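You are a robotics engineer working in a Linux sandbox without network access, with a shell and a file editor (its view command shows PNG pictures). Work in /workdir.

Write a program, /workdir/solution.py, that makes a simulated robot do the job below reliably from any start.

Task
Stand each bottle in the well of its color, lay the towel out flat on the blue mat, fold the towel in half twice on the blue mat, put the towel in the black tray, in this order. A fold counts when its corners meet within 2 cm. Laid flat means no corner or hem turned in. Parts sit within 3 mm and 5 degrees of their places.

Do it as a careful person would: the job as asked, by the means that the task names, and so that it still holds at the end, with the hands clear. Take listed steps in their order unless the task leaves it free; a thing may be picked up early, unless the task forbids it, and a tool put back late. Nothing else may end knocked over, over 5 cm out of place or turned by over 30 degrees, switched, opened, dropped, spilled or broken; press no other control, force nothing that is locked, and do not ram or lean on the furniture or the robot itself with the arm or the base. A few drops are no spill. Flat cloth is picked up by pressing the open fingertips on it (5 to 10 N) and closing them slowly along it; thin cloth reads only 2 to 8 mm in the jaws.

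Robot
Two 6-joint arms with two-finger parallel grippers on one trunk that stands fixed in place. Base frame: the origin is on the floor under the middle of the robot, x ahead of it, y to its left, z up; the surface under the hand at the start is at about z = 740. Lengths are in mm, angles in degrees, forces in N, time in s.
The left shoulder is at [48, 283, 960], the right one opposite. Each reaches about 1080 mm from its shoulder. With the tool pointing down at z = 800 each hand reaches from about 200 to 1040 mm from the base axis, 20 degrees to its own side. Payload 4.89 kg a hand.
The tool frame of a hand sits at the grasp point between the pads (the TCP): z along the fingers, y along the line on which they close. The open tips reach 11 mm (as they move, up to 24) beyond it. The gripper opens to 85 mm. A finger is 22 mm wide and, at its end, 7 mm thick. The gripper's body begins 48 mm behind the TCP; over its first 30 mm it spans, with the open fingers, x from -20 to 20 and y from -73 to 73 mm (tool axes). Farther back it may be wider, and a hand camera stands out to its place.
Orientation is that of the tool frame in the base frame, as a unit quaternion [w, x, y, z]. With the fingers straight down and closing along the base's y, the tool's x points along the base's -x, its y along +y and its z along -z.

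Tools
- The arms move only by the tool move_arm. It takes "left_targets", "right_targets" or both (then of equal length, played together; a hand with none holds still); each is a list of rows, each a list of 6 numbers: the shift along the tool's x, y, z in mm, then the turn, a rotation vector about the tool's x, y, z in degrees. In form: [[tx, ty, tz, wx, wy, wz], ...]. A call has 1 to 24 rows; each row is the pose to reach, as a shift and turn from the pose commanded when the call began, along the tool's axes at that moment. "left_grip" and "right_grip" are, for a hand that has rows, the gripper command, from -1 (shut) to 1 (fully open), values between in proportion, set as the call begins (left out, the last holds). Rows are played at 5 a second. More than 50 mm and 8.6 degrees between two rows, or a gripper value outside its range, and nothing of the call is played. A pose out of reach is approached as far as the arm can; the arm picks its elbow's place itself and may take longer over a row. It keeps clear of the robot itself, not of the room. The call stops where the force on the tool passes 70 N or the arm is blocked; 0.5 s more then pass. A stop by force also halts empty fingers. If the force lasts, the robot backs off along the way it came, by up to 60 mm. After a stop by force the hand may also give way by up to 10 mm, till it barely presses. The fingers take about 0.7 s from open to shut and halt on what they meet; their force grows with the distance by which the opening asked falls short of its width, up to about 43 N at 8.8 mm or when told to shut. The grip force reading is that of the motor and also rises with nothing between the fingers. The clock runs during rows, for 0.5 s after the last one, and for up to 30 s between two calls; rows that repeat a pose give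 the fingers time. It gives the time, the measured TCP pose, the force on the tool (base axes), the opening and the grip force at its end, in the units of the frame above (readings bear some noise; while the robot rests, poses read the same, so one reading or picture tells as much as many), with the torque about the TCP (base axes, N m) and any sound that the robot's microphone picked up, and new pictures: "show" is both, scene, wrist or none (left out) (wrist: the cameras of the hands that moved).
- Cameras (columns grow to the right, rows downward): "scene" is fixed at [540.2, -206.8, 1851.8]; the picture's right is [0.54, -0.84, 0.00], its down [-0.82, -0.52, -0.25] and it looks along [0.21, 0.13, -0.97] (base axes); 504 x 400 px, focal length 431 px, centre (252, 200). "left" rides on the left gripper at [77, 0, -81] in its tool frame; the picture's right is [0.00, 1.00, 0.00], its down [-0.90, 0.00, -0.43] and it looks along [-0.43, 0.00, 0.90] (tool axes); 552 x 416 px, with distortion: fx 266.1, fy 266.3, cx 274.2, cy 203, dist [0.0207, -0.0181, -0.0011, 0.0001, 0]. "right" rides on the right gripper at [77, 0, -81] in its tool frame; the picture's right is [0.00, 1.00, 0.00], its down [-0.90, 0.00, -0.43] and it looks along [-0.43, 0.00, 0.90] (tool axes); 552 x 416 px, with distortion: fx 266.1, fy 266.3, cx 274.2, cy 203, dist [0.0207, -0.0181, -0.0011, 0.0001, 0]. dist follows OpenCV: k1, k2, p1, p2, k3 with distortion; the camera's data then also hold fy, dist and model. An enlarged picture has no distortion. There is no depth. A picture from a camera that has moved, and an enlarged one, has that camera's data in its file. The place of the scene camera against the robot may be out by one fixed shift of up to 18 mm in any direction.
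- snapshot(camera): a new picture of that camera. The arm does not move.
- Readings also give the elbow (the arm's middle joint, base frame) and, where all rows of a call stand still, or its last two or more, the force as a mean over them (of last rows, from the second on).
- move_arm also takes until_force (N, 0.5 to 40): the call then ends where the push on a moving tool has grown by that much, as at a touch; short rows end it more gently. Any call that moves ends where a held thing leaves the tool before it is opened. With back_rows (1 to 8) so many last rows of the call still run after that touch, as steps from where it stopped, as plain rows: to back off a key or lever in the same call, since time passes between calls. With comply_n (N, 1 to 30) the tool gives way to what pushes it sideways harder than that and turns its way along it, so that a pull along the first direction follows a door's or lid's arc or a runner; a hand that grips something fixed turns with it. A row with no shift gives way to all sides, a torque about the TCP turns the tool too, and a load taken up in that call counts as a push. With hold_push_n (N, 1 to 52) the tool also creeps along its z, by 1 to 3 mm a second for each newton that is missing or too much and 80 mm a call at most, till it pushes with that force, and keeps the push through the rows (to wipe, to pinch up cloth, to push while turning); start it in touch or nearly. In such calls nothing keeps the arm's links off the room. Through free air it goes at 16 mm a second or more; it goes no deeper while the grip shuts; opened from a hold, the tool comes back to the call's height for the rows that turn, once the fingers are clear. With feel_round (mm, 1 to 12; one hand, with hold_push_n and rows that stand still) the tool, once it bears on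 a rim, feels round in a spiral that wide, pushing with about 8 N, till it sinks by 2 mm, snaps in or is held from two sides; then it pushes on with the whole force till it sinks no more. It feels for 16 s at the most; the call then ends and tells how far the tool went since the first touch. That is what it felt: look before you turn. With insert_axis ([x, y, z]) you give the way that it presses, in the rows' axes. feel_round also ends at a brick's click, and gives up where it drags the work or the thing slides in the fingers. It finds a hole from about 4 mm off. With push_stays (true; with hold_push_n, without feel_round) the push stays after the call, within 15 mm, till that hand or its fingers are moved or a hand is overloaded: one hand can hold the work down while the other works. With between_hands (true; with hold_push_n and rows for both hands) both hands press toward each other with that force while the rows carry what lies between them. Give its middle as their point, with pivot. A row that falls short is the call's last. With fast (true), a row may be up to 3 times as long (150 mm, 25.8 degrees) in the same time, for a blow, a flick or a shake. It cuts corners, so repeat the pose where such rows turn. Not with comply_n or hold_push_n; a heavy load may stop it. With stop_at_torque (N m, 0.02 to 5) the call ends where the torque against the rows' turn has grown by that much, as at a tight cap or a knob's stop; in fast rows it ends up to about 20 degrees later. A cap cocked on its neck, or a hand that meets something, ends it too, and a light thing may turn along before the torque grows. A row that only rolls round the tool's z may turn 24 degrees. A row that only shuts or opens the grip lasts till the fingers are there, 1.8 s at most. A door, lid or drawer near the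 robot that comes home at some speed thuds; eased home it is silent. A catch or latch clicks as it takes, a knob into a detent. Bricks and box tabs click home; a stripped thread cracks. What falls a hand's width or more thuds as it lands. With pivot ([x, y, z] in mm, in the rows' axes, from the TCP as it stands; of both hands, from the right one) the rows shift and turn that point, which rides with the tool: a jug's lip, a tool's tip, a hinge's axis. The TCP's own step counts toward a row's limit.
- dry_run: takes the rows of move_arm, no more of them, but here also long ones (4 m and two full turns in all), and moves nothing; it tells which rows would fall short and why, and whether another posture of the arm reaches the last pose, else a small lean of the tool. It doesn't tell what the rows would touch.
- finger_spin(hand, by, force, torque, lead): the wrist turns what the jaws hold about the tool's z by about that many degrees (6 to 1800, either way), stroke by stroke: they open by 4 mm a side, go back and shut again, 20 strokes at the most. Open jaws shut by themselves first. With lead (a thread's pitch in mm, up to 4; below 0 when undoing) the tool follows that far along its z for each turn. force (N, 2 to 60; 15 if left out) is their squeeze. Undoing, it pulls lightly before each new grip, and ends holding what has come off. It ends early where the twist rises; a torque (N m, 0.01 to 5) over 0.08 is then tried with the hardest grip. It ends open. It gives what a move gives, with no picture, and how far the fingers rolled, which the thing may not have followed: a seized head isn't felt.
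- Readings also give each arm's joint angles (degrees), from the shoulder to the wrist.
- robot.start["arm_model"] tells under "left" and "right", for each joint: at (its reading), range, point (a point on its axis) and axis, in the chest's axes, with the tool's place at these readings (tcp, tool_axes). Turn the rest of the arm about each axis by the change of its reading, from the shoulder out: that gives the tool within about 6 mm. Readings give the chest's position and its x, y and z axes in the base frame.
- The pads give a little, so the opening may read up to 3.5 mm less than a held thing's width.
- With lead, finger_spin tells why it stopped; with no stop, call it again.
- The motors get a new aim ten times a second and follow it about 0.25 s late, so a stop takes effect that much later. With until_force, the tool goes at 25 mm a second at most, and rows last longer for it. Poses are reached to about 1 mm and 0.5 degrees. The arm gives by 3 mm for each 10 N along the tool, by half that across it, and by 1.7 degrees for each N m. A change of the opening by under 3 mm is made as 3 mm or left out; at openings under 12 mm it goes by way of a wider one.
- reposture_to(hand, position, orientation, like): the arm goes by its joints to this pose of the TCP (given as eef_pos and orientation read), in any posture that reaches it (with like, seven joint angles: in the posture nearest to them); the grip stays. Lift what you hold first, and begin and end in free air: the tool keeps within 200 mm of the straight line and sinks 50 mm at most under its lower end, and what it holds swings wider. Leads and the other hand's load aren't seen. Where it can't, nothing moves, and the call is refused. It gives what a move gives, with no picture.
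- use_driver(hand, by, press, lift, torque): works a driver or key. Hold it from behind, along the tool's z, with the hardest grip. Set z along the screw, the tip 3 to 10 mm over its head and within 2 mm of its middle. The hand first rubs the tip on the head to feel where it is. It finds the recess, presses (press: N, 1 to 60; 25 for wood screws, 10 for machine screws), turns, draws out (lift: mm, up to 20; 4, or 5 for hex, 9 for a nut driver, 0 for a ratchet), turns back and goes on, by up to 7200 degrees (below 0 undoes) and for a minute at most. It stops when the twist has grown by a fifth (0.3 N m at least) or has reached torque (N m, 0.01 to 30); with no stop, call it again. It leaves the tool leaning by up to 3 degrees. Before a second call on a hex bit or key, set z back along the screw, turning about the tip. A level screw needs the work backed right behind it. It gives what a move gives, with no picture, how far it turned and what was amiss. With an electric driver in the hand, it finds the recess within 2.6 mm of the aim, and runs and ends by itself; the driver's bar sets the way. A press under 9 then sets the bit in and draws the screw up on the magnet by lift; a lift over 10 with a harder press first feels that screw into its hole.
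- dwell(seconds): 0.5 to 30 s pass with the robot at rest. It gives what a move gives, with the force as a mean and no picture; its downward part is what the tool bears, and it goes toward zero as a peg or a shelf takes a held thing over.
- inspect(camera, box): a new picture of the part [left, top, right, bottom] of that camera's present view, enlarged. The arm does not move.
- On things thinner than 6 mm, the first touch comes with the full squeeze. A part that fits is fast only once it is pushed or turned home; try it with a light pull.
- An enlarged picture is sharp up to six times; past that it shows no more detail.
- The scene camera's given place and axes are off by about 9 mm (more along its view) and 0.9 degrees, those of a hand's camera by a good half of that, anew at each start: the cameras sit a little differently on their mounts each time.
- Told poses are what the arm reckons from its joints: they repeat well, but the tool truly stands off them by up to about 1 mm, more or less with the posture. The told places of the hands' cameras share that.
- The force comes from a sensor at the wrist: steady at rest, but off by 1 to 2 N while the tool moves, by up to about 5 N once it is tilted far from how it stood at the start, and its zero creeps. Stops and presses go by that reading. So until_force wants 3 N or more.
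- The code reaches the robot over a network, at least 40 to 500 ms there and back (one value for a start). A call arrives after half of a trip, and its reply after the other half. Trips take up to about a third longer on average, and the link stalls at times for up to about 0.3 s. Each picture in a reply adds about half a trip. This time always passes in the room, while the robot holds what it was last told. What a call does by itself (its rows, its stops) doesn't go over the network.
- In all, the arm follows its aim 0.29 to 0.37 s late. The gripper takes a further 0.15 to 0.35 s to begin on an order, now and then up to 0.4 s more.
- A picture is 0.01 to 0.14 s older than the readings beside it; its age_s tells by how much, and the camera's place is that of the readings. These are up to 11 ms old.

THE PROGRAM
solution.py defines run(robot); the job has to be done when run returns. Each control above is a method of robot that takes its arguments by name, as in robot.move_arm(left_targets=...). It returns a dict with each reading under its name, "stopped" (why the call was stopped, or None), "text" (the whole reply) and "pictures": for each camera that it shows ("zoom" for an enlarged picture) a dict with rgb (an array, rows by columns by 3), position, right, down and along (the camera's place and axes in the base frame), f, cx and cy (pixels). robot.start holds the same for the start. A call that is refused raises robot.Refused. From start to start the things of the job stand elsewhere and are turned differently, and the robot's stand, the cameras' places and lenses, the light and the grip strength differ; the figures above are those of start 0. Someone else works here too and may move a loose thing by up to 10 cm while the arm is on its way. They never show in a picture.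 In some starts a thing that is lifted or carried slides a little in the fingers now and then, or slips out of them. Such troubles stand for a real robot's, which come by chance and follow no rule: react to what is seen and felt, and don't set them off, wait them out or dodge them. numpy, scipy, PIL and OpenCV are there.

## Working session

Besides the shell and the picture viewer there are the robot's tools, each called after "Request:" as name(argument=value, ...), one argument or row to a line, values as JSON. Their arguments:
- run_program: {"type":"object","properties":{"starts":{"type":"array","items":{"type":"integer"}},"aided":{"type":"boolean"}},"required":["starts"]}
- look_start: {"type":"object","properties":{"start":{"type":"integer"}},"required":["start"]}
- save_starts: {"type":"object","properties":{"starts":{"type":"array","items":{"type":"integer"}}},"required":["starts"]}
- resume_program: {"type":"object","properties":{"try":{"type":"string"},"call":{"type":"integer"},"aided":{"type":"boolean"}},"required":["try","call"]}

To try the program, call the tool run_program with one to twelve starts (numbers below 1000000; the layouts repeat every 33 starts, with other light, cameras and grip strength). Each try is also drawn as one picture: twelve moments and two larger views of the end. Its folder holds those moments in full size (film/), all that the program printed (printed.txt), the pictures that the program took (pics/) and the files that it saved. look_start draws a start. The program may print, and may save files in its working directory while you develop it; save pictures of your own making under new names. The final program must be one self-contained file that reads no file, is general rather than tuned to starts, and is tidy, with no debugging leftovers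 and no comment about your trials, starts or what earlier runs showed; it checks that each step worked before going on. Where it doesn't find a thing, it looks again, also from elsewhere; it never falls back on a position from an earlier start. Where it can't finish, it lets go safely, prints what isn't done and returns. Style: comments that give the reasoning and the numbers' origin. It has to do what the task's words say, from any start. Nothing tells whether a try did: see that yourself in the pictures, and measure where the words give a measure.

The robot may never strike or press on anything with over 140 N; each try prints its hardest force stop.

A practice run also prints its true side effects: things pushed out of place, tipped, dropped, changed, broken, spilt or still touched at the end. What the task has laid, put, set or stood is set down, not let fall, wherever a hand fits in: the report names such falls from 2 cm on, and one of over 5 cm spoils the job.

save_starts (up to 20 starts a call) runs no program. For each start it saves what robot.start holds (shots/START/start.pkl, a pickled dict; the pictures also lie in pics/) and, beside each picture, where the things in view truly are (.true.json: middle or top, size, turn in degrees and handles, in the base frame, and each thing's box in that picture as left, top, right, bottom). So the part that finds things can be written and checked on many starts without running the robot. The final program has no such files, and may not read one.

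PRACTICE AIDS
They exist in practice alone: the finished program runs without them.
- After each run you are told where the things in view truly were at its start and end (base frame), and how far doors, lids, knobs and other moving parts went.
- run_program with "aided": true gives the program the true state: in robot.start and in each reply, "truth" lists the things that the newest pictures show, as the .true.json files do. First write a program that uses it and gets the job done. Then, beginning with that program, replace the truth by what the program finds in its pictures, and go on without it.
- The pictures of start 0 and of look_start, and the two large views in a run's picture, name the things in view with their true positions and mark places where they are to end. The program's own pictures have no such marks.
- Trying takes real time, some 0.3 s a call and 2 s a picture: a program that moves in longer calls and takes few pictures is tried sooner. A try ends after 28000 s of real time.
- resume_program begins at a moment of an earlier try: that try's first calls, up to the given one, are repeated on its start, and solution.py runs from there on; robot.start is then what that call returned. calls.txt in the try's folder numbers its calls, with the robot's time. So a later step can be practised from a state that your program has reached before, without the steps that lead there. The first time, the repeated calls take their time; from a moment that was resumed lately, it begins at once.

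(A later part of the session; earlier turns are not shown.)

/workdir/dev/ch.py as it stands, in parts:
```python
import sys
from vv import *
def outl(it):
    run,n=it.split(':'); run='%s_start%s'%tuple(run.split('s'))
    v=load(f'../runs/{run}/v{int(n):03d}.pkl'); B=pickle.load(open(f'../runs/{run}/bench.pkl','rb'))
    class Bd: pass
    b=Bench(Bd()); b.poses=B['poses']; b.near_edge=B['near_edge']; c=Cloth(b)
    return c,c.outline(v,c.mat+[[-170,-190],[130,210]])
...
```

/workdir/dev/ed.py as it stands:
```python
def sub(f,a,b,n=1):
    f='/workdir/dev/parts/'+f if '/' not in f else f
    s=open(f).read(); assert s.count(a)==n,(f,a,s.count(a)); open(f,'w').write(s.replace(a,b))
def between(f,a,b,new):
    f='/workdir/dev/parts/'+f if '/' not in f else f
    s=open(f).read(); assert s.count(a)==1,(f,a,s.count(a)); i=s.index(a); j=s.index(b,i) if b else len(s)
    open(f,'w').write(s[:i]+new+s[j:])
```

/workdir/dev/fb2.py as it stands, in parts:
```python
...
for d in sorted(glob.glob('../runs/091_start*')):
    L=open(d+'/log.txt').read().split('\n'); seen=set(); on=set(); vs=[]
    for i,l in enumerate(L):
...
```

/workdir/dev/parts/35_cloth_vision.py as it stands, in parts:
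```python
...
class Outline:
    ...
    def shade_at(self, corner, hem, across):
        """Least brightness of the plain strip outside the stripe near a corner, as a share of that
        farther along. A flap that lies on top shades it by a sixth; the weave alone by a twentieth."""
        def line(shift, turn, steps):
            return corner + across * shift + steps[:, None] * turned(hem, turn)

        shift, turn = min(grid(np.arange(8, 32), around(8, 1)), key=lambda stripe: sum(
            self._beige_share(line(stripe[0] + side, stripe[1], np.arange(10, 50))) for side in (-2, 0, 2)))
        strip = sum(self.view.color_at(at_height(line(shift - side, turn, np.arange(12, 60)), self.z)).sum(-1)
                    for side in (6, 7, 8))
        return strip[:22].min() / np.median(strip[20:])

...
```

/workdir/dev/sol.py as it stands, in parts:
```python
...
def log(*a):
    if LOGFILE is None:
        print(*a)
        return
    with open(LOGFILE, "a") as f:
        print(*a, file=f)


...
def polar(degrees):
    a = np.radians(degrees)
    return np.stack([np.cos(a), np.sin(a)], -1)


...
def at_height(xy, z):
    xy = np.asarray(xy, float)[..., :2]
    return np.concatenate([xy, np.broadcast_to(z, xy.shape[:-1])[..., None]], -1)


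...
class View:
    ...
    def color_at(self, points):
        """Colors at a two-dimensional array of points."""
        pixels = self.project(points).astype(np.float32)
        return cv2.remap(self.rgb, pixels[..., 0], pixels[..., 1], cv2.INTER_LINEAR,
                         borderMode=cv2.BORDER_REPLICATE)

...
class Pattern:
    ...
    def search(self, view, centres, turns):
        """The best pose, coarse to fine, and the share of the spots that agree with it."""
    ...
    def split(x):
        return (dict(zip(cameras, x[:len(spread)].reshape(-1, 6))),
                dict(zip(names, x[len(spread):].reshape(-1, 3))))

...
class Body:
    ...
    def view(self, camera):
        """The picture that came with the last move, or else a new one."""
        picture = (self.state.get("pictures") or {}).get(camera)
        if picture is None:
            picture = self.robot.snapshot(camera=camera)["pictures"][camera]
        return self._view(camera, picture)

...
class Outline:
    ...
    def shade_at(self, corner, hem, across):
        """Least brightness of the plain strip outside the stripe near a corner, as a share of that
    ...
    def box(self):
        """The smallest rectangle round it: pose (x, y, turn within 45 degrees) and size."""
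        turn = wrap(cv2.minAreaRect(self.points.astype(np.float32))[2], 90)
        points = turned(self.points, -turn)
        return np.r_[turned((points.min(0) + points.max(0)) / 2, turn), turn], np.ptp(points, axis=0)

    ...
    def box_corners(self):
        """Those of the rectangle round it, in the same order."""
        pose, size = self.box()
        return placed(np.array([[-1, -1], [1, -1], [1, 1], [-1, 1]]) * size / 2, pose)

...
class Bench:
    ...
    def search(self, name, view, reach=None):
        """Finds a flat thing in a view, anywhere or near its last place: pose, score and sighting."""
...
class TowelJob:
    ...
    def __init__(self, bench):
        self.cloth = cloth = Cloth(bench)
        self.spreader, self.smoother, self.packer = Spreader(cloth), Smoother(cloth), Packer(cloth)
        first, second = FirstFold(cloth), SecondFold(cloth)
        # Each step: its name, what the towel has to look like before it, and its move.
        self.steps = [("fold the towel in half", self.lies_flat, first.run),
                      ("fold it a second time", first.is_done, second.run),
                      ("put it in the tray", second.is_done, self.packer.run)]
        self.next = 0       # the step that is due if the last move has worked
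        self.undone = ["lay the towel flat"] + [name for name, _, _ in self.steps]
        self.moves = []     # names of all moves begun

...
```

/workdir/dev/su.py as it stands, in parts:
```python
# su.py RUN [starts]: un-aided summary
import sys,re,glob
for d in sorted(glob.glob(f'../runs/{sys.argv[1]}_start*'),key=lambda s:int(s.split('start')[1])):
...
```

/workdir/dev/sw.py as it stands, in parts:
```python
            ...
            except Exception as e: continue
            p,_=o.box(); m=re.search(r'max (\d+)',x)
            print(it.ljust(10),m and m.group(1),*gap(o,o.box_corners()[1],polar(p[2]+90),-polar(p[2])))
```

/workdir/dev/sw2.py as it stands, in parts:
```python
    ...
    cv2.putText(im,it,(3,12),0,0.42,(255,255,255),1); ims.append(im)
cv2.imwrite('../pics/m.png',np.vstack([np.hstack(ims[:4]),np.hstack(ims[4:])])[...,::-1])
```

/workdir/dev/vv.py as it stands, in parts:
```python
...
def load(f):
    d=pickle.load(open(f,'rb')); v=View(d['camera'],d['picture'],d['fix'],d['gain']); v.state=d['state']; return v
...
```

View /workdir/pics/m.png

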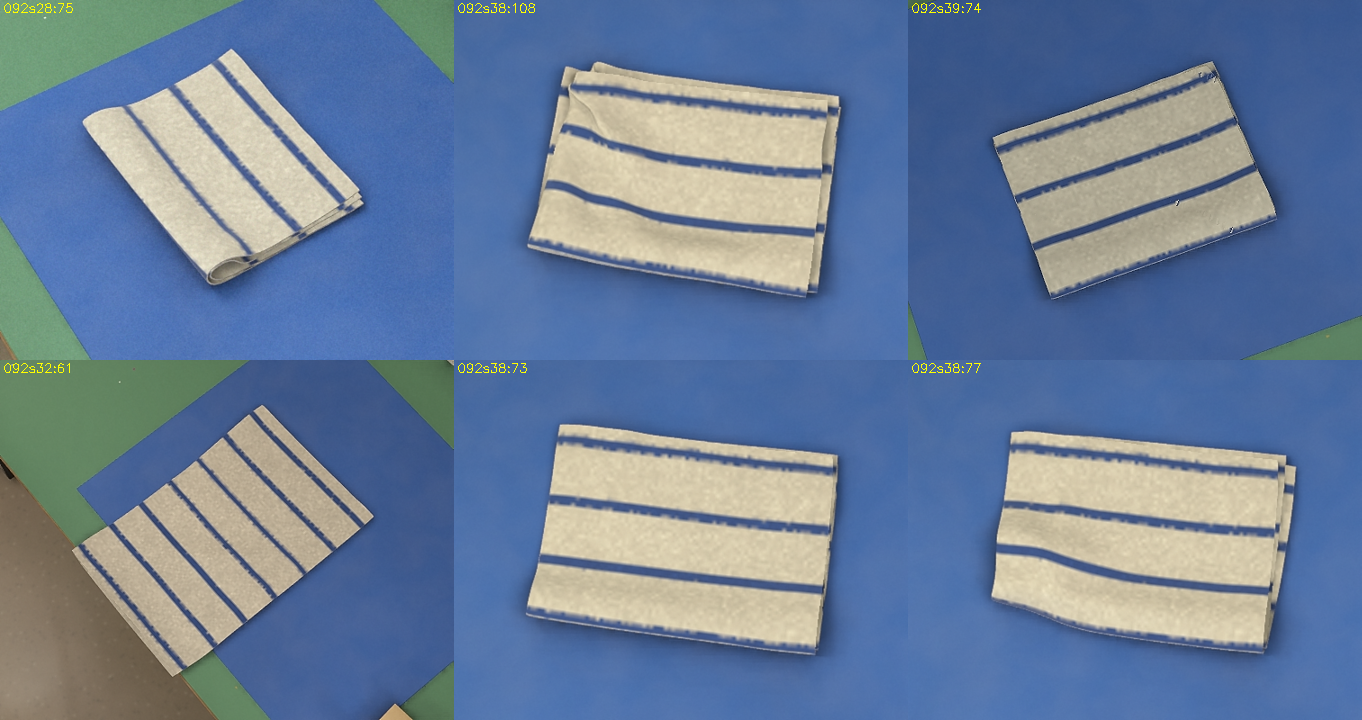

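```bash
cd /workdir/dev; cat ch.py | head -20; cat > sh.py <<'E'
from ch import *
import sys
rows=[]
for d in sorted(glob.glob('../runs/0[789]*_start*')):
    try: L=open(d+'/log.txt').read().split('\n')
    except: continue
    on=False
    for i,l in enumerate(L):
        if l.startswith('== step'): on='second time' in l
        m=re.search(r'^T #\d+ look (.*) v(\d+) area ([\d.]+)',l)
        if on and m and 0.21<float(m[3])<0.28:
            mx=re.search(r'max (\d+)',m[1]); key=d.split('/')[-1].replace('_start','s')+':'+m[2]
            rows.append((key,int(mx[1]) if mx else -1)); on=False
pickle.dump(rows,open('/tmp/f2rows.pkl','wb')); print(len(rows),[r for r in rows if r[1]>13])
E
python3 - <<'E'
import re
s=open('/workdir/dev/sh.py').read().replace('import sys','import sys,re')
open('/workdir/dev/sh.py','w').write(s)
E
python3 sh.py
```

```text
import sys
from vv import *
def outl(it):
    run,n=it.split(':'); run='%s_start%s'%tuple(run.split('s'))
    v=load(f'../runs/{run}/v{int(n):03d}.pkl'); B=pickle.load(open(f'../runs/{run}/bench.pkl','rb'))
    class Bd: pass
    b=Bench(Bd()); b.poses=B['poses']; b.near_edge=B['near_edge']; c=Cloth(b)
    return c,c.outline(v,c.mat+[[-170,-190],[130,210]])
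if __name__=='__main__':
  for it in sys.argv[1:]:
    c,o=outl(it); cs=o.four_corners(); p,s=o.box()
    P=np.array([k.point for k in cs])
    # against straight hems fitted to the middle parts of the sides
    q=local(o.points,p); h=s/2; lines=[]
    for ax,sg in ((1,-1),(0,1),(1,1),(0,-1)):
        m=(sg*q[:,ax]>h[ax]-30)&(np.abs(q[:,1-ax])<h[1-ax]-45); lines.append(np.polyfit(q[m,1-ax],q[m,ax],1))
    Q=local(P,p); d=[]
    for k,(ix,iy) in enumerate(((3,0),(1,0),(1,2),(3,2))):
        dx=(np.polyval(lines[ix],Q[k,1])-Q[k,0])*np.sign(Q[k,0]); dy=(np.polyval(lines[iy],Q[k,0])-Q[k,1])*np.sign(Q[k,1]); d.append((round(dx),round(dy)))
    print(it.ljust(10),'off',np.linalg.norm(P-o.box_corners(),axis=1).round(),'in',d,'sides',Smoother.sides(cs).round(),'ang',[round(k.angle) for k in cs])
42 [('077s12:10', 17), ('082s13:63', 33), ('082s2:62', 33), ('089s12:97', 16), ('089s33:92', 25), ('089s41:76', 14)]
```

```bash
cd /workdir/dev; cat > sh2.py <<'E'
from ch import *
rows=pickle.load(open('/tmp/f2rows.pkl','rb'))
ims=[]
for key,mx in rows:
    try: c,o=outl(key)
    except Exception as e: print(key,e); continue
    turn=o.box()[0][2]; k=o.box_corners()[1]; hem,ac=polar(turn+90),-polar(turn)
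    s=o.shade_at(k,hem,ac)
    if s<0.94 or mx>15:
        g=np.stack(np.meshgrid(np.arange(-5,70,.4),np.arange(-5,70,.4)),-1)
        im=np.clip(o.view.color_at(at_height(k+g[...,:1]*hem+g[...,1:]*ac,o.z)),0,255).astype(np.uint8).copy()
        cv2.putText(im,f'{key} {mx} {s:.2f}',(2,182),0,0.42,(255,0,0),1); ims.append(im)
while len(ims)%6: ims.append(ims[0]*0)
cv2.imwrite('../pics/m.png',np.vstack([np.hstack(ims[i:i+6]) for i in range(0,len(ims),6)])[...,::-1])
E
python3 sh2.py
```

```text
(no output)
```

View /workdir/pics/m.png

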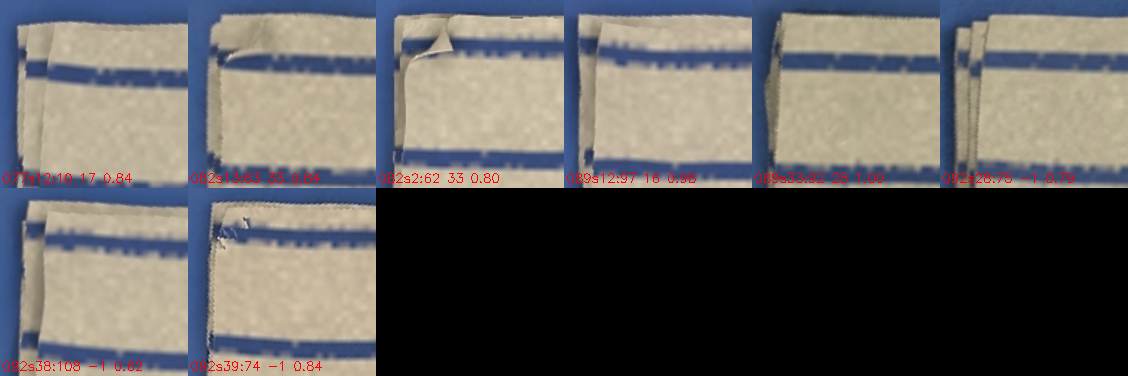

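```bash
cd /workdir/dev; cat > /tmp/e6.py <<'E'
import sys; sys.path.insert(0,'/workdir/dev')
from ed import *
sub('35_cloth_vision.py','''        farther along. A flap that lies on top shades it by a sixth; the weave alone by a twentieth."""''','''        farther along. A flap that lies on top shades it by a sixth; the weave alone by a twentieth.
        The first 16 mm are left out, where the ends of the lower layers may show."""''')
sub('35_cloth_vision.py','np.arange(12, 60)), self.z)','np.arange(16, 60)), self.z)')
sub('35_cloth_vision.py','strip[:22].min() / np.median(strip[20:])','strip[:18].min() / np.median(strip[16:])')
E
python3 /tmp/e6.py; cat > sh3.py <<'E'
from ch import *
out=[]
for key,mx in pickle.load(open('/tmp/f2rows.pkl','rb')):
    c,o=outl(key); turn=o.box()[0][2]
    out.append((round(float(o.shade_at(o.box_corners()[1],polar(turn+90),-polar(turn))),2),key,mx))
print(sorted(out)[:9])
E
python3 sh3.py; cd ../runs; for d in 08[29]*_start* 09[02]*_start*; do awk -v d=$d '/^== step/{on=($0~/in half/)} on&&/^fills/{print d,$0; on=0}' $d/log.txt; done | awk '{print}' | python3 -c "
import sys,re
R=[]
for l in sys.stdin:
    v=[float(x) for x in re.findall(r'-?\d+\.\d*',l.split('fills')[1])]; R.append((v[4],v[5],v[0],v[1],l.split()[0]))
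R.sort(); print(len(R)); print([r for r in R if r[0]>8 or r[1]>9 or r[2]<-6 or r[3]<-10])"; grep -h "^shade" -A1 09[02]*_start*/log.txt | grep fills | cut -c1-70
```

```text
[(0.8, '082s2:62', 33), (0.84, '082s13:63', 33), (0.84, '092s39:74', -1), (0.94, '092s43:71', -1), (0.95, '092s36:63', -1), (0.95, '092s38:73', -1), (0.96, '089s5:62', 7), (0.96, '090s20:68', -1), (0.96, '090s22:85', -1)]
53
[(6.4, 10.0, 1.1, -2.8, '092_start28'), (8.1, 0.1, 4.1, -3.3, '082_start11'), (8.1, 0.1, 5.1, -2.4, '089_start9'), (8.1, 3.7, 5.1, -1.6, '090_start30'), (8.3, 1.3, 4.3, -3.8, '089_start41'), (9.1, 1.3, 5.1, -0.3, '090_start20'), (10.0, 1.7, 7.1, -1.3, '092_start39'), (11.0, 5.1, 5.1, -3.0, '092_start32'), (14.3, 4.5, -1.7, -3.0, '082_start7'), (18.2, 4.7, 2.3, -1.3, '082_start7'), (18.5, 8.2, 2.0, -1.5, '082_start8'), (23.3, 5.0, 5.6, -1.2, '082_start16'), (24.5, 8.5, 4.9, -0.3, '082_start8'), (31.1, 9.8, 7.7, -4.2, '082_start11')]
fills [-7.5  0.9] [-4.7  2.1] [-2.2  3.2] [1.3 3.4] 0.971
fills [-4.   1.3] [-1.1  2.1] [0.6 5.1] [2.3 6.6] 0.995
fills [-1.   1.1] [0. 2.] [1. 5.] [1.  5.8] 1.01
fills [0.  0.9] [0. 2.] [2. 5.] [2. 5.] 1.012
fills [-0.8  0.9] [0.9 2. ] [1.5 4. ] [2. 5.] 1.012
fills [-1.3  1.2] [-0.5  2.1] [1.7 7.3] [1.9 8.1] 1.008
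fills [-7.  -0.5] [-4.8  1.5] [-0.2  6. ] [1. 6.] 0.968
fills [-1.   0.7] [1.  1.6] [6.  2.4] [6.2 2.6] 1.016
fills [-5.9  0.2] [-4.3  2. ] [-3.  6.] [-1.2  6.1] 0.979
fills [0.2 0.9] [0.7 2.2] [1.6 3.2] [2.1 4.5] 1.011
fills [-0.9  0.6] [-0.9  1.2] [3.1 3.8] [3.2 3.8] 1.005
fills [-3.6  2.3] [-1.7  4.6] [ 0.1 13.2] [ 0.5 14.4] 1.012
fills [-2.  0.] [-0.9  0.8] [ 1.  11.8] [ 1. 12.] 1.006
fills [-5.  0.] [-3.  1.] [-1.6  6. ] [-0.7  6.7] 0.983
fills [0.1 1.4] [1.8 2.5] [4.  4.1] [4.  4.6] 1.02
fills [-1.   1.6] [-0.  2.] [1.  6.8] [1. 7.] 1.01
fills [-6.   1.6] [-5.  3.] [-4.  7.] [-2.9  8.8] 0.977
fills [-7.   1.1] [-6.   2.2] [0. 4.] [0.1 4.5] 0.967
fills [-7.3  2.1] [-5.   3.1] [-1.1  5.1] [0.7 5.9] 0.97
fills [-2.1  1.6] [-0.8  3.1] [3.2 4.2] [3.5 4.4] 1.006
fills [-5.3  1. ] [-4.2  1.8] [1. 3.] [1. 5.] 0.981
fills [-2.   2.6] [-1.   3.2] [0.2 4.8] [1.2 5.3] 1.006
fills [-4.9  2.2] [-4.   3.1] [-1.9  7. ] [-1.9  7.7] 0.986
fills [-6.   1.7] [-2.5  2. ] [-0.8  3. ] [-0.2  3.5] 0.984
fills [-5.2  0.3] [-4.9  2.1] [-1.8  3.1] [-1.   4.5] 0.978
```

```bash
cd /workdir/dev; wc -l parts/*.py; cat parts/70_spread.py
```

```text
    16 parts/00_head.py
   111 parts/05_dev.py
   334 parts/10_vision.py
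   221 parts/20_motion.py
   144 parts/30_bottle_vision.py
   180 parts/35_cloth_vision.py
   275 parts/40_bench.py
   314 parts/50_bottles.py
   256 parts/60_cloth.py
   189 parts/70_spread.py
    95 parts/75_hem.py
   173 parts/80_fold.py
   107 parts/85_tray.py
   100 parts/90_run.py
  2515 total
# ---------------------------------------------------------------- step 2: opening the towel out

class Spreader:
    """Gravity sorts the towel out. Hung from one corner, its lowest point is the opposite one;
    stretched between those two and laid down, it shows the other two; and hung from the ends of
    a long hem, it can be laid open. How far the hands get apart tells which corners they hold."""

    INSET = 33.0        # of the pinch on a tip of the heap
    HANG_Z = 1045.0     # the towel then hangs just clear of the table

    def __init__(self, cloth):
        self.cloth, self.bench, self.body = cloth, cloth.bench, cloth.body
        self.yaws = {}      # at which each hand's corner points to the other hand
        self.used = {}      # how much of the long hem each hand's pinch takes up
        self.failed = []    # tips that could not be got hold of since the towel last moved
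        self.twisted = False

    # ---- corners

    def grip(self, hand, corner):
        """Square to a hem if it is a clean corner, else across the tip, or askew where room or reach
        want it. Returns the pose, and the option with the length of hem that it uses; or None."""
        ways = [(self.INSET * corner.inward, heading(corner.inward) + skew, 40 + abs(skew), corner.inward, 40.0)
                for skew in around(45, 15)]
        if corner.score > 0.5:
            ways += [(END * corner.hem + DEEP * corner.short_hem, heading(corner.hem), 0, corner.hem, END),
                     (END * corner.short_hem + DEEP * corner.hem, heading(corner.short_hem), 10, corner.hem, FLAP + PINCH)]
        options = [(corner.point + offset, yaw + flip, cost, wrap(-90 * SIDE[hand] - heading(body)), used)
                   for offset, yaw, cost, body, used in ways for flip in (0, 180)]
        return self.cloth.best_touch(hand, sorted(options, key=lambda option: option[2]), PINCH)

    def long_hem(self, outline):
        """Two of the towel's own corners whose long hems run toward each other, or None.
        The far hem is preferred: laid from it, the towel is turned over, and corners that
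        curl under then curl up, which does no harm in folding."""
        best, best_score = None, 0.5
        for left, right in itertools.permutations(outline.corners, 2):
            line = right.point - left.point
            if (line[1] < 0 and 290 < np.linalg.norm(line) < 410 and left.across @ right.across > 0
                    and min(unit(line) @ left.hem, -unit(line) @ right.hem) > 0.75):
                score = min(left.score, right.score) * np.interp(np.linalg.norm(line), [290, 385], [0.6, 1.0])
                score *= 1.3 if score > 0.7 and left.across[0] < 0 else 1.0
                if score > best_score and self.grip("left", left) and self.grip("right", right):
                    best, best_score = {"left": left, "right": right}, score
        return best

    def take(self, corners):
        """Pinches a corner with each of these hands, after a near look at it."""
        self.failed += [corner.point for corner in corners.values()]
        grips = {hand: self.grip(hand, corner) for hand, corner in corners.items()}
        if not all(grips.values()):
            raise Spoiled("a corner is out of reach")
        self.cloth.approach({hand: pose for hand, (pose, _) in grips.items()}, PINCH)
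        for hand, corner in corners.items():
            seen = self.cloth.corner_seen(hand, corner, 25)
            if seen:
                grips[hand] = self.grip(hand, seen) or grips[hand]
            else:
                self.cloth.confirm_under(hand, grips[hand][1][0])
            _, yaw, _, turn, self.used[hand] = grips[hand][1]
            self.yaws[hand] = yaw + turn
        self.cloth.pinch({hand: pose for hand, (pose, _) in grips.items()}, PINCH)

    def holding_at(self, hand, xy, z):
        return self.body.arms[hand].leaning(at_height(xy, z), self.yaws[hand])

    def spread_to(self, stations, span):
        """Ways for both hands, `span` apart along y, through stations (x, y from the mat's middle, z)."""
        return {hand: [self.holding_at(hand, self.cloth.mat + [x, y + SIDE[hand] * span / 2], z) for x, y, z in stations]
                for hand in HANDS}

    def look_past_hands(self, enough):
        """Looks at the towel that both hands hold down. A wrist may hide it from the scene camera:
        if less than `enough` of the outline is open, they swing back about the fingertips for another look."""
        outline = self.cloth.look()
        if outline.open_share() < enough:
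            held, swung = {hand: self.body.pose(hand) for hand in HANDS}, {}
            for hand, pose in held.items():
                options = [Pose.with_tip(pose.tip, rotation([0, -lean, 0]) @ pose.axes) for lean in (40, 30, 20)]
                swung[hand] = next((option for option in options if self.cloth.fits(hand, option, 5.0) > 10), pose)
            self.cloth.carry(swung, rest=1)
            outline = max(outline, self.cloth.look(), key=lambda seen: seen.area)
            self.cloth.carry(held, rest=1)
        return outline

    # ---- moves

    def open_heap(self, outline):
        """Starts from the likeliest corner that the left hand reaches."""
        def promise(corner):    # a tip that stands out from the heap is likely to lie in one layer
            tried = sum(dist(corner.point, point) < 25 for point in self.failed)
            return corner.score + dist(corner.point, outline.centre) / 300 - corner.angle / 400 - tried

        corner = next((c for c in sorted(outline.corners, key=promise, reverse=True) if self.grip("left", c)), None)
        if corner is None:
            return self.fetch(outline)
        self.bench.park(["right"])
        for left_to_try in (3, 2, 1, 0):
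            self.take({"left": corner})
            corner, length = self.draw_out()
            # Only from one corner to the opposite one is the towel this long; an end that shows
            # as a clean corner needs less proof.
            if length > (400 if corner.score > 0.7 else 422) or not left_to_try:
                break
            self.cloth.let_go(["left"])
        self.take({"right": corner})
        self.lay_open()

    def lay_again(self, outline):
        self.take(self.long_hem(outline))
        self.lay_open()

    def draw_out(self):
        """The left hand hangs the towel up and lays it out along y, drawing it 25 mm farther than
        it can be long, so that the end lies flat. Returns that end and its distance."""
        start = np.array([self.cloth.mat[0] - 45, max(self.cloth.mat[1] - 60, -120)])
        lift = [self.cloth.shifted_tips(by * UP)["left"] for by in (40, 200)]
        self.cloth.carry({"left": lift + [self.holding_at("left", start + [0, y], 1190) for y in (250, 0)]}, step=35, rest=3)
        self.cloth.carry({"left": [self.holding_at("left", start + [0, y], z)
                                   for y, z in ((15, 1140), (230, 880), (400, 785), (480, 762))]}, step=30)
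        self.failed, self.twisted = [], False
        outline, tip = self.cloth.look(), self.body.pose("left").tip[:2]
        ends = [corner for corner in outline.corners if corner.point[1] < tip[1] - 150]
        if not ends:
            raise Spoiled("the towel did not hang out")
        end = max(ends, key=lambda corner: dist(corner.point, tip) + 40 * corner.score)
        log("drawn", round(dist(end.point, tip)), round(end.score, 2))  #DEV
        return end, dist(end.point, tip)

    def fetch(self, outline):
        """The right hand brings a towel that lies beyond the left one's reach back to the mat."""
        self.bench.park(["left"])
        pose = self.cloth.touch_pose("right", outline.points.mean(0), PINCH)
        if not pose:
            raise GiveUp("the towel lies out of reach")
        self.cloth.approach({"right": pose}, PINCH, look=False)
        self.cloth.pinch({"right": pose}, PINCH)
        self.cloth.put_down(on_mat=True)

    def lay_open(self):
        """Changes corners till the hands hold a long hem, and lays the towel down from it."""
        for _ in range(3):
            span = self.stretch()
            log("expected", TOWEL_SIZE[1] - sum(self.used.values()))  #DEV
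            if abs(span + sum(self.used.values()) - TOWEL_SIZE[1]) < 21:
                return self.lay_over_edge(span)
            self.change_corner(span)
        raise Spoiled("no long hem was got hold of")

    def lay_over_edge(self, span):
        """The free hem meets the mat first, and the hands draw toward the robot, some 70 mm farther
        than the towel hangs, which drags it smooth. On the table the pinches would leave the held
        hem pleated or tucked under; so it is let go past the near edge, where it hangs straight."""
        edge = self.bench.near_edge - self.cloth.mat[0]
        way = self.spread_to([(edge + x, ASIDE, z) for x, z in (
            (300, self.HANG_Z), (300, 1000), (285, 965), (120, 820), (40, 775), (-25, 760))], span)
        self.cloth.carry({hand: path[:1] for hand, path in way.items()}, step=30, rest=4)
        self.cloth.carry({hand: path[1:] for hand, path in way.items()}, step=24)
        # Lying open, four fifths of it are on the table. A twisted one would slide off.
        self.twisted = self.look_past_hands(0.85).area < 0.55 * TOWEL_SIZE.prod()
        if self.twisted:
            raise Spoiled("the towel does not lie open")
        self.cloth.let_go(HANDS, 30.0)

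    def stretch(self):
        """Lifts the towel and draws the hands apart till it pulls. Returns their distance."""
        middle = [(-40, 70, self.HANG_Z)]
        # Rising by different ways, the hands must not get farther apart than they are.
        lift, up = self.cloth.shifted_tips(110 * UP), self.spread_to(middle, min(self.cloth.span() - 25, 380))
        self.cloth.carry({hand: [lift[hand], *up[hand]] for hand in HANDS}, step=30, rest=2)
        return self.cloth.pull_taut(self.spread_to(middle, 520))

    def change_corner(self, span):
        """Lays the towel down toward the robot, so that its free corners trail. The long hem of
        each runs to one of the hands: that hand holds on, and the other takes the corner.
        The corner of the upper layer is best, as the lower one would twist the towel."""
        self.cloth.carry(self.spread_to([(65, 90, 1000), (55, 90, 940), (-70, 90, 810), (-150, 90, 758)], span), step=25)
        outline, choices = self.look_past_hands(0.65), []
        for corner, (keeper, taker) in itertools.product(outline.corners, (HANDS, HANDS[::-1])):
            line = self.body.pose(keeper).tip[:2] - corner.point
            length = np.linalg.norm(line)
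            if corner.score > 0.35 and 270 < length < 410 and unit(line) @ corner.hem > 0.7 and self.grip(taker, corner):
                choices.append((corner.score + outline.stripe_runs_on(corner) - abs(length - 355) / 100, taker, corner))
        log("choices", [(round(c[0], 2), c[1], c[2].point) for c in choices])  #DEV
        if not choices:
            raise Spoiled("no free corner shows")
        _, taker, corner = max(choices, key=lambda choice: choice[0])
        self.cloth.let_go([taker])
        self.take({taker: corner})
```

```bash
cd /workdir/dev; cat parts/90_run.py; cat parts/85_tray.py
```

```text
# ---------------------------------------------------------------- the whole job

class TowelJob:
    """Looks at the towel before every move and does the next step only if the last one shows as
    done. Whatever goes wrong, it starts over by laying the towel flat."""

    ROUNDS = 50

    def __init__(self, bench):
        self.cloth = cloth = Cloth(bench)
        self.spreader, self.smoother, self.packer = Spreader(cloth), Smoother(cloth), Packer(cloth)
        first, second = FirstFold(cloth), SecondFold(cloth)
        # Each step: its name, what the towel has to look like before it, and its move.
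        self.steps = [("fold the towel in half", self.lies_flat, first.run),
                      ("fold it a second time", first.is_done, second.run),
                      ("put it in the tray", second.is_done, self.packer.run)]
        self.next = 0       # the step that is due if the last move has worked
        self.undone = ["lay the towel flat"] + [name for name, _, _ in self.steps]
        self.moves = []     # names of all moves begun

    def run(self):
        for _ in range(self.ROUNDS):
            try:
                if self.next == len(self.steps) and self.packer.is_done():
                    self.undone = []
                    return
                self.advance(self.cloth.look())
            except Spoiled as trouble:
                log("SPOILED", trouble)  #DEV
                if self.cloth.holding:
                    self.next = 0
                    self.cloth.put_down()
        raise GiveUp("too many tries")

    def repeats(self, name, times):
        return self.moves[-times:] == [name] * times

    def lately(self):
        """The mild remedies that have been tried since the last other move."""
        return list(itertools.takewhile(lambda name: name in ("draw", "turn back", "lay"), reversed(self.moves)))

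    def lies_flat(self, outline):
        """A corner that merely curls is worth laying the towel again, but not more than twice."""
        return self.smoother.is_flat(outline) and not (
            self.smoother.curls_under(outline) and self.lately().count("lay") < 2 and self.spreader.long_hem(outline))

    def advance(self, outline):
        names = [name for name, _, _ in self.steps]
        for index in sorted({self.next % len(self.steps), 0}, reverse=True):
            name, is_ready, move = self.steps[index]
            if is_ready(outline) and not self.repeats(name, 3):
                self.next, self.undone, then = index, names[index:], index + 1
                break
        else:
            name, move = self.remedy(outline)
            self.next, self.undone, then = 0, ["lay the towel flat"] + names, 0
        log("== step", name, f"#{_CALLS[0]}")  #DEV
        STEP_HOOK(self)  #DEV
        self.moves.append(name)
        move(outline)
        self.next = then

    def remedy(self, outline):
        """The mildest way to get the towel flat that its state allows, unless that has just failed twice."""
        turned_in = self.smoother.turned_corners(outline)
        if self.smoother.wants_drawing(outline) and not self.repeats("draw", 2) and not (turned_in and self.repeats("turn back", 1)):
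            return "draw", self.smoother.draw_onto_mat
        if turned_in and not self.repeats("turn back", 2):
            return "turn back", self.smoother.turn_back
        if self.lately().count("lay") < 2 and not self.spreader.twisted and self.spreader.long_hem(outline):
            return "lay", self.spreader.lay_again
        return "open", self.spreader.open_heap


def finish_safely(bench, job):
    """Lets down whatever is held and takes the hands out of the way, as far as the robot allows."""
    for step in (job.cloth.put_down, bench.park):
        try:
            step()
        except bench.body.robot.Refused as refusal:
            print("A last move was refused:", refusal)


def run(robot):
    robot = Spy(robot)  #DEV
    bench = Bench(Body(robot))
    sorter, job = BottleSorter(bench), TowelJob(bench)
    try:
        bench.survey()
        sorter.run()
        dump_bench(bench)  #DEV
        log("== bottles done", bench.astray(), f"#{_CALLS[0]}")  #DEV
        job.run()
        log("== all done", f"#{_CALLS[0]}")  #DEV
        sorter.run()
    except (GiveUp, robot.Refused) as trouble:
        print("Giving up:", trouble)
    finish_safely(bench, job)
    missing = [f"stand the {COLOR_NAMES[color]} bottle in its well" for color in bench.astray()] + job.undone
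    print("Not done: " + "; ".join(missing) if missing else "All done.")
# ---------------------------------------------------------------- step 4: into the tray

class Packer:
    """Hung from one hand, the folded towel would droop and its layers fan out, and the left hand does
    not reach the tray. So it is towed like a sledge, by the corner where both folds meet. That is the
    towel's own middle: all layers are pulled alike, and the swept-back sides ride up over the rim.
    A towed sheet swings about a point behind the grip, as a trailer does about its axle, and the
    way is planned for that point."""

    INSET, DEPTH = 20.0, 18.0   # of the grip from the first fold and from the second
    WIDTH = DEPTH + 8
    SLOPE, PUSH = 10.0, 5.0     # the outer finger bears on the mat while the inner one rests on four layers
    TRAIL, LOW = 140.0, 35.0    # from the axle to the grip, and the grip's height, on the mat
    RADIUS = 60.0               # in a tighter turn the inner side rolls under
    # In the tray (across: away from the robot; along: toward the mat). Towed by a corner, the towel
    # is 245 mm broad: its far side ends up just inside the rim, and its near side passes the caddy.
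    AXLE, LAST_GRIP = np.array([-40.0, 60.0]), np.array([56.0, -84.0])

    def __init__(self, cloth):
        self.cloth, self.bench, self.body = cloth, cloth.bench, cloth.body

    def run(self, outline):
        self.bench.check_tray(self.body.view("scene"))
        self.run_in(self.turn_round(self.grip(outline)))

    def grip(self, outline):
        """Gathers up the corner. The hand follows its closing fingers so that the inner one stays
        put, or that would drag the top layer along. Returns the heading from the middle to the grip."""
        pose, _ = outline.box()
        inward = polar(pose[2])
        first_fold = outline.side_at(pose[:2] - 40 * inward, left_of(inward), 20)
        edge = outline.side_at(first_fold - self.INSET * left_of(inward), -inward, 12)
        axes = tool_axes(pose[2] + 90, self.SLOPE, pose[2])
        middle = at_height(edge + (self.DEPTH - self.WIDTH / 2) * inward, MAT_Z + 1 + (self.WIDTH / 2 + 7) * abs(axes[2, 1]))
        grip = Pose(middle - tip_reach(self.WIDTH) * axes[:, 2], axes)
        if self.cloth.fits("right", grip, self.WIDTH) < 5:
            raise Spoiled("the folded towel is out of reach")
        self.cloth.approach({"right": grip}, self.WIDTH)
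        self.cloth.confirm("right", [edge - 60 * left_of(inward), first_fold])
        self.cloth.touch({"right": grip}, self.PUSH)
        self.cloth.holding.add("right")
        start = self.body.pose("right")
        for opening in np.linspace(self.WIDTH, 0, 4)[1:]:
            aim = start.shifted(at_height(inward * (self.WIDTH - max(opening, 4)) / 2, 0.0))
            self.body.move({"right": aim.raised_to(self.body.pose("right").point[2])}, rest=1,
                           widths={"right": opening}, hold_push_n=self.PUSH)
        self.cloth.carry({"right": self.body.pose("right").shifted(10 * UP)}, step=6, rest=1)
        peek(self.body, f"scooped w{self.body.width('right')}")  #DEV
        return heading(self.body.pose("right").tip[:2] - pose[:2]) % 360

    def tow(self, direction, way, trail):
        """Leads the axle, `trail` behind the grip and now heading in `direction`, along a way of
        (point, heading, height of the grip over the table). The hand leans only as reach wants it."""
        arm, path = self.body.arms["right"], []
        for axle, new, z in way:
            tip = at_height(axle + trail * polar(new), TABLE_Z + z)
            axes = rotation((new - direction) * UP) @ self.body.pose("right").axes
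            outward = at_height(-left_of(unit((tip - arm.base)[:2])), 0.0)
            poses = [Pose.with_tip(tip, rotation(outward * lean) @ axes) for lean in range(0, 62, 2)]
            pose = next((pose for pose in poses if arm.reaches(pose)), arm.nearest(poses[-1]))
            if self.bench.clearance(pose.point + hand_points(5) @ pose.axes.T) < 3:
                raise Spoiled("there is no room to tow the towel")
            path.append(pose)
        self.cloth.carry({"right": path}, step=13, rest=1)

    def in_tray(self, point):
        x, y, turn = self.bench.poses["tray"]
        return placed(point, np.array([x, y, wrap(turn, 180)]))

    def turn_round(self, direction):
        """The corner points away from the tray, and the caddy bars the short way round. So the towel goes
        straight on and then clockwise round the mat's middle, till it heads for the tray."""
        centre = self.body.pose("right").tip[:2] - self.TRAIL * polar(direction) - self.RADIUS * left_of(polar(direction))
        centre += max((self.cloth.mat[0] - centre[0]) / polar(direction)[0], 0.0) * polar(direction)
        ahead = self.in_tray(self.AXLE) - centre
        last = heading(ahead) - np.degrees(np.arcsin(self.RADIUS / np.linalg.norm(ahead))) + 4
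        self.tow(direction, [(centre + self.RADIUS * left_of(polar(angle)), angle, self.LOW)
                             for angle in np.linspace(direction, last, 17)], self.TRAIL)
        peek(self.body, "turned")  #DEV
        return last

    def run_in(self, direction):
        """Up over the rim, and a last swing about the axle, which lays the towel square."""
        trail = dist(self.AXLE, self.LAST_GRIP)     # longer than before, as the rim lifts the front
        start = self.body.pose("right").tip[:2] - trail * polar(direction)
        self.bench.check_tray(self.body.view("scene"))
        axle, last_grip = self.in_tray(self.AXLE), self.in_tray(self.LAST_GRIP)
        run = heading(axle - start)
        log("direction", direction, run, heading(last_grip - axle), start, axle)  #DEV
        way = [(axle - rest * polar(run), run, z) for rest, z in
               ((min(330, 0.8 * dist(start, axle)), self.LOW), (250, 62), (110, 62), (0, 45))]
        way += [(axle, run + share * (heading(last_grip - axle) - run), z) for share, z in
                ((0.25, 45), (0.5, 45), (0.7, 41), (0.85, 31), (1, 18))]
        self.tow(direction, way, trail)
        snap(self.body, "right", "in the tray")  #DEV
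        self.cloth.release(["right"], polar(wrap(self.bench.poses["tray"][2], 180)), self.WIDTH)

    def is_done(self):
        """It lies within the rim and is about as large as before: no layer has slid out or flapped open.
        What rests on the rim is higher than the rest, and so seems to be up to 12 mm farther out."""
        tray = self.bench.poses["tray"]
        view = self.bench.look_from({"right": (tray[0] + 10, tray[1], 960, 0)})["right"]
        outline = self.cloth.outline(view, tray[:2], 220, z=TRAY_FLOOR_Z + 10)
        noted(outline)  #DEV
        log("inside", outline and [round(self.bench.inside("tray", TRAY_SIZE, outline.points, m).mean(), 2) for m in (0, 8, 16)])  #DEV
        return bool(outline and 0.19 < outline.area / TOWEL_SIZE.prod() < 0.29
                    and self.bench.inside("tray", TRAY_SIZE, outline.points, 16).mean() > 0.88)
```

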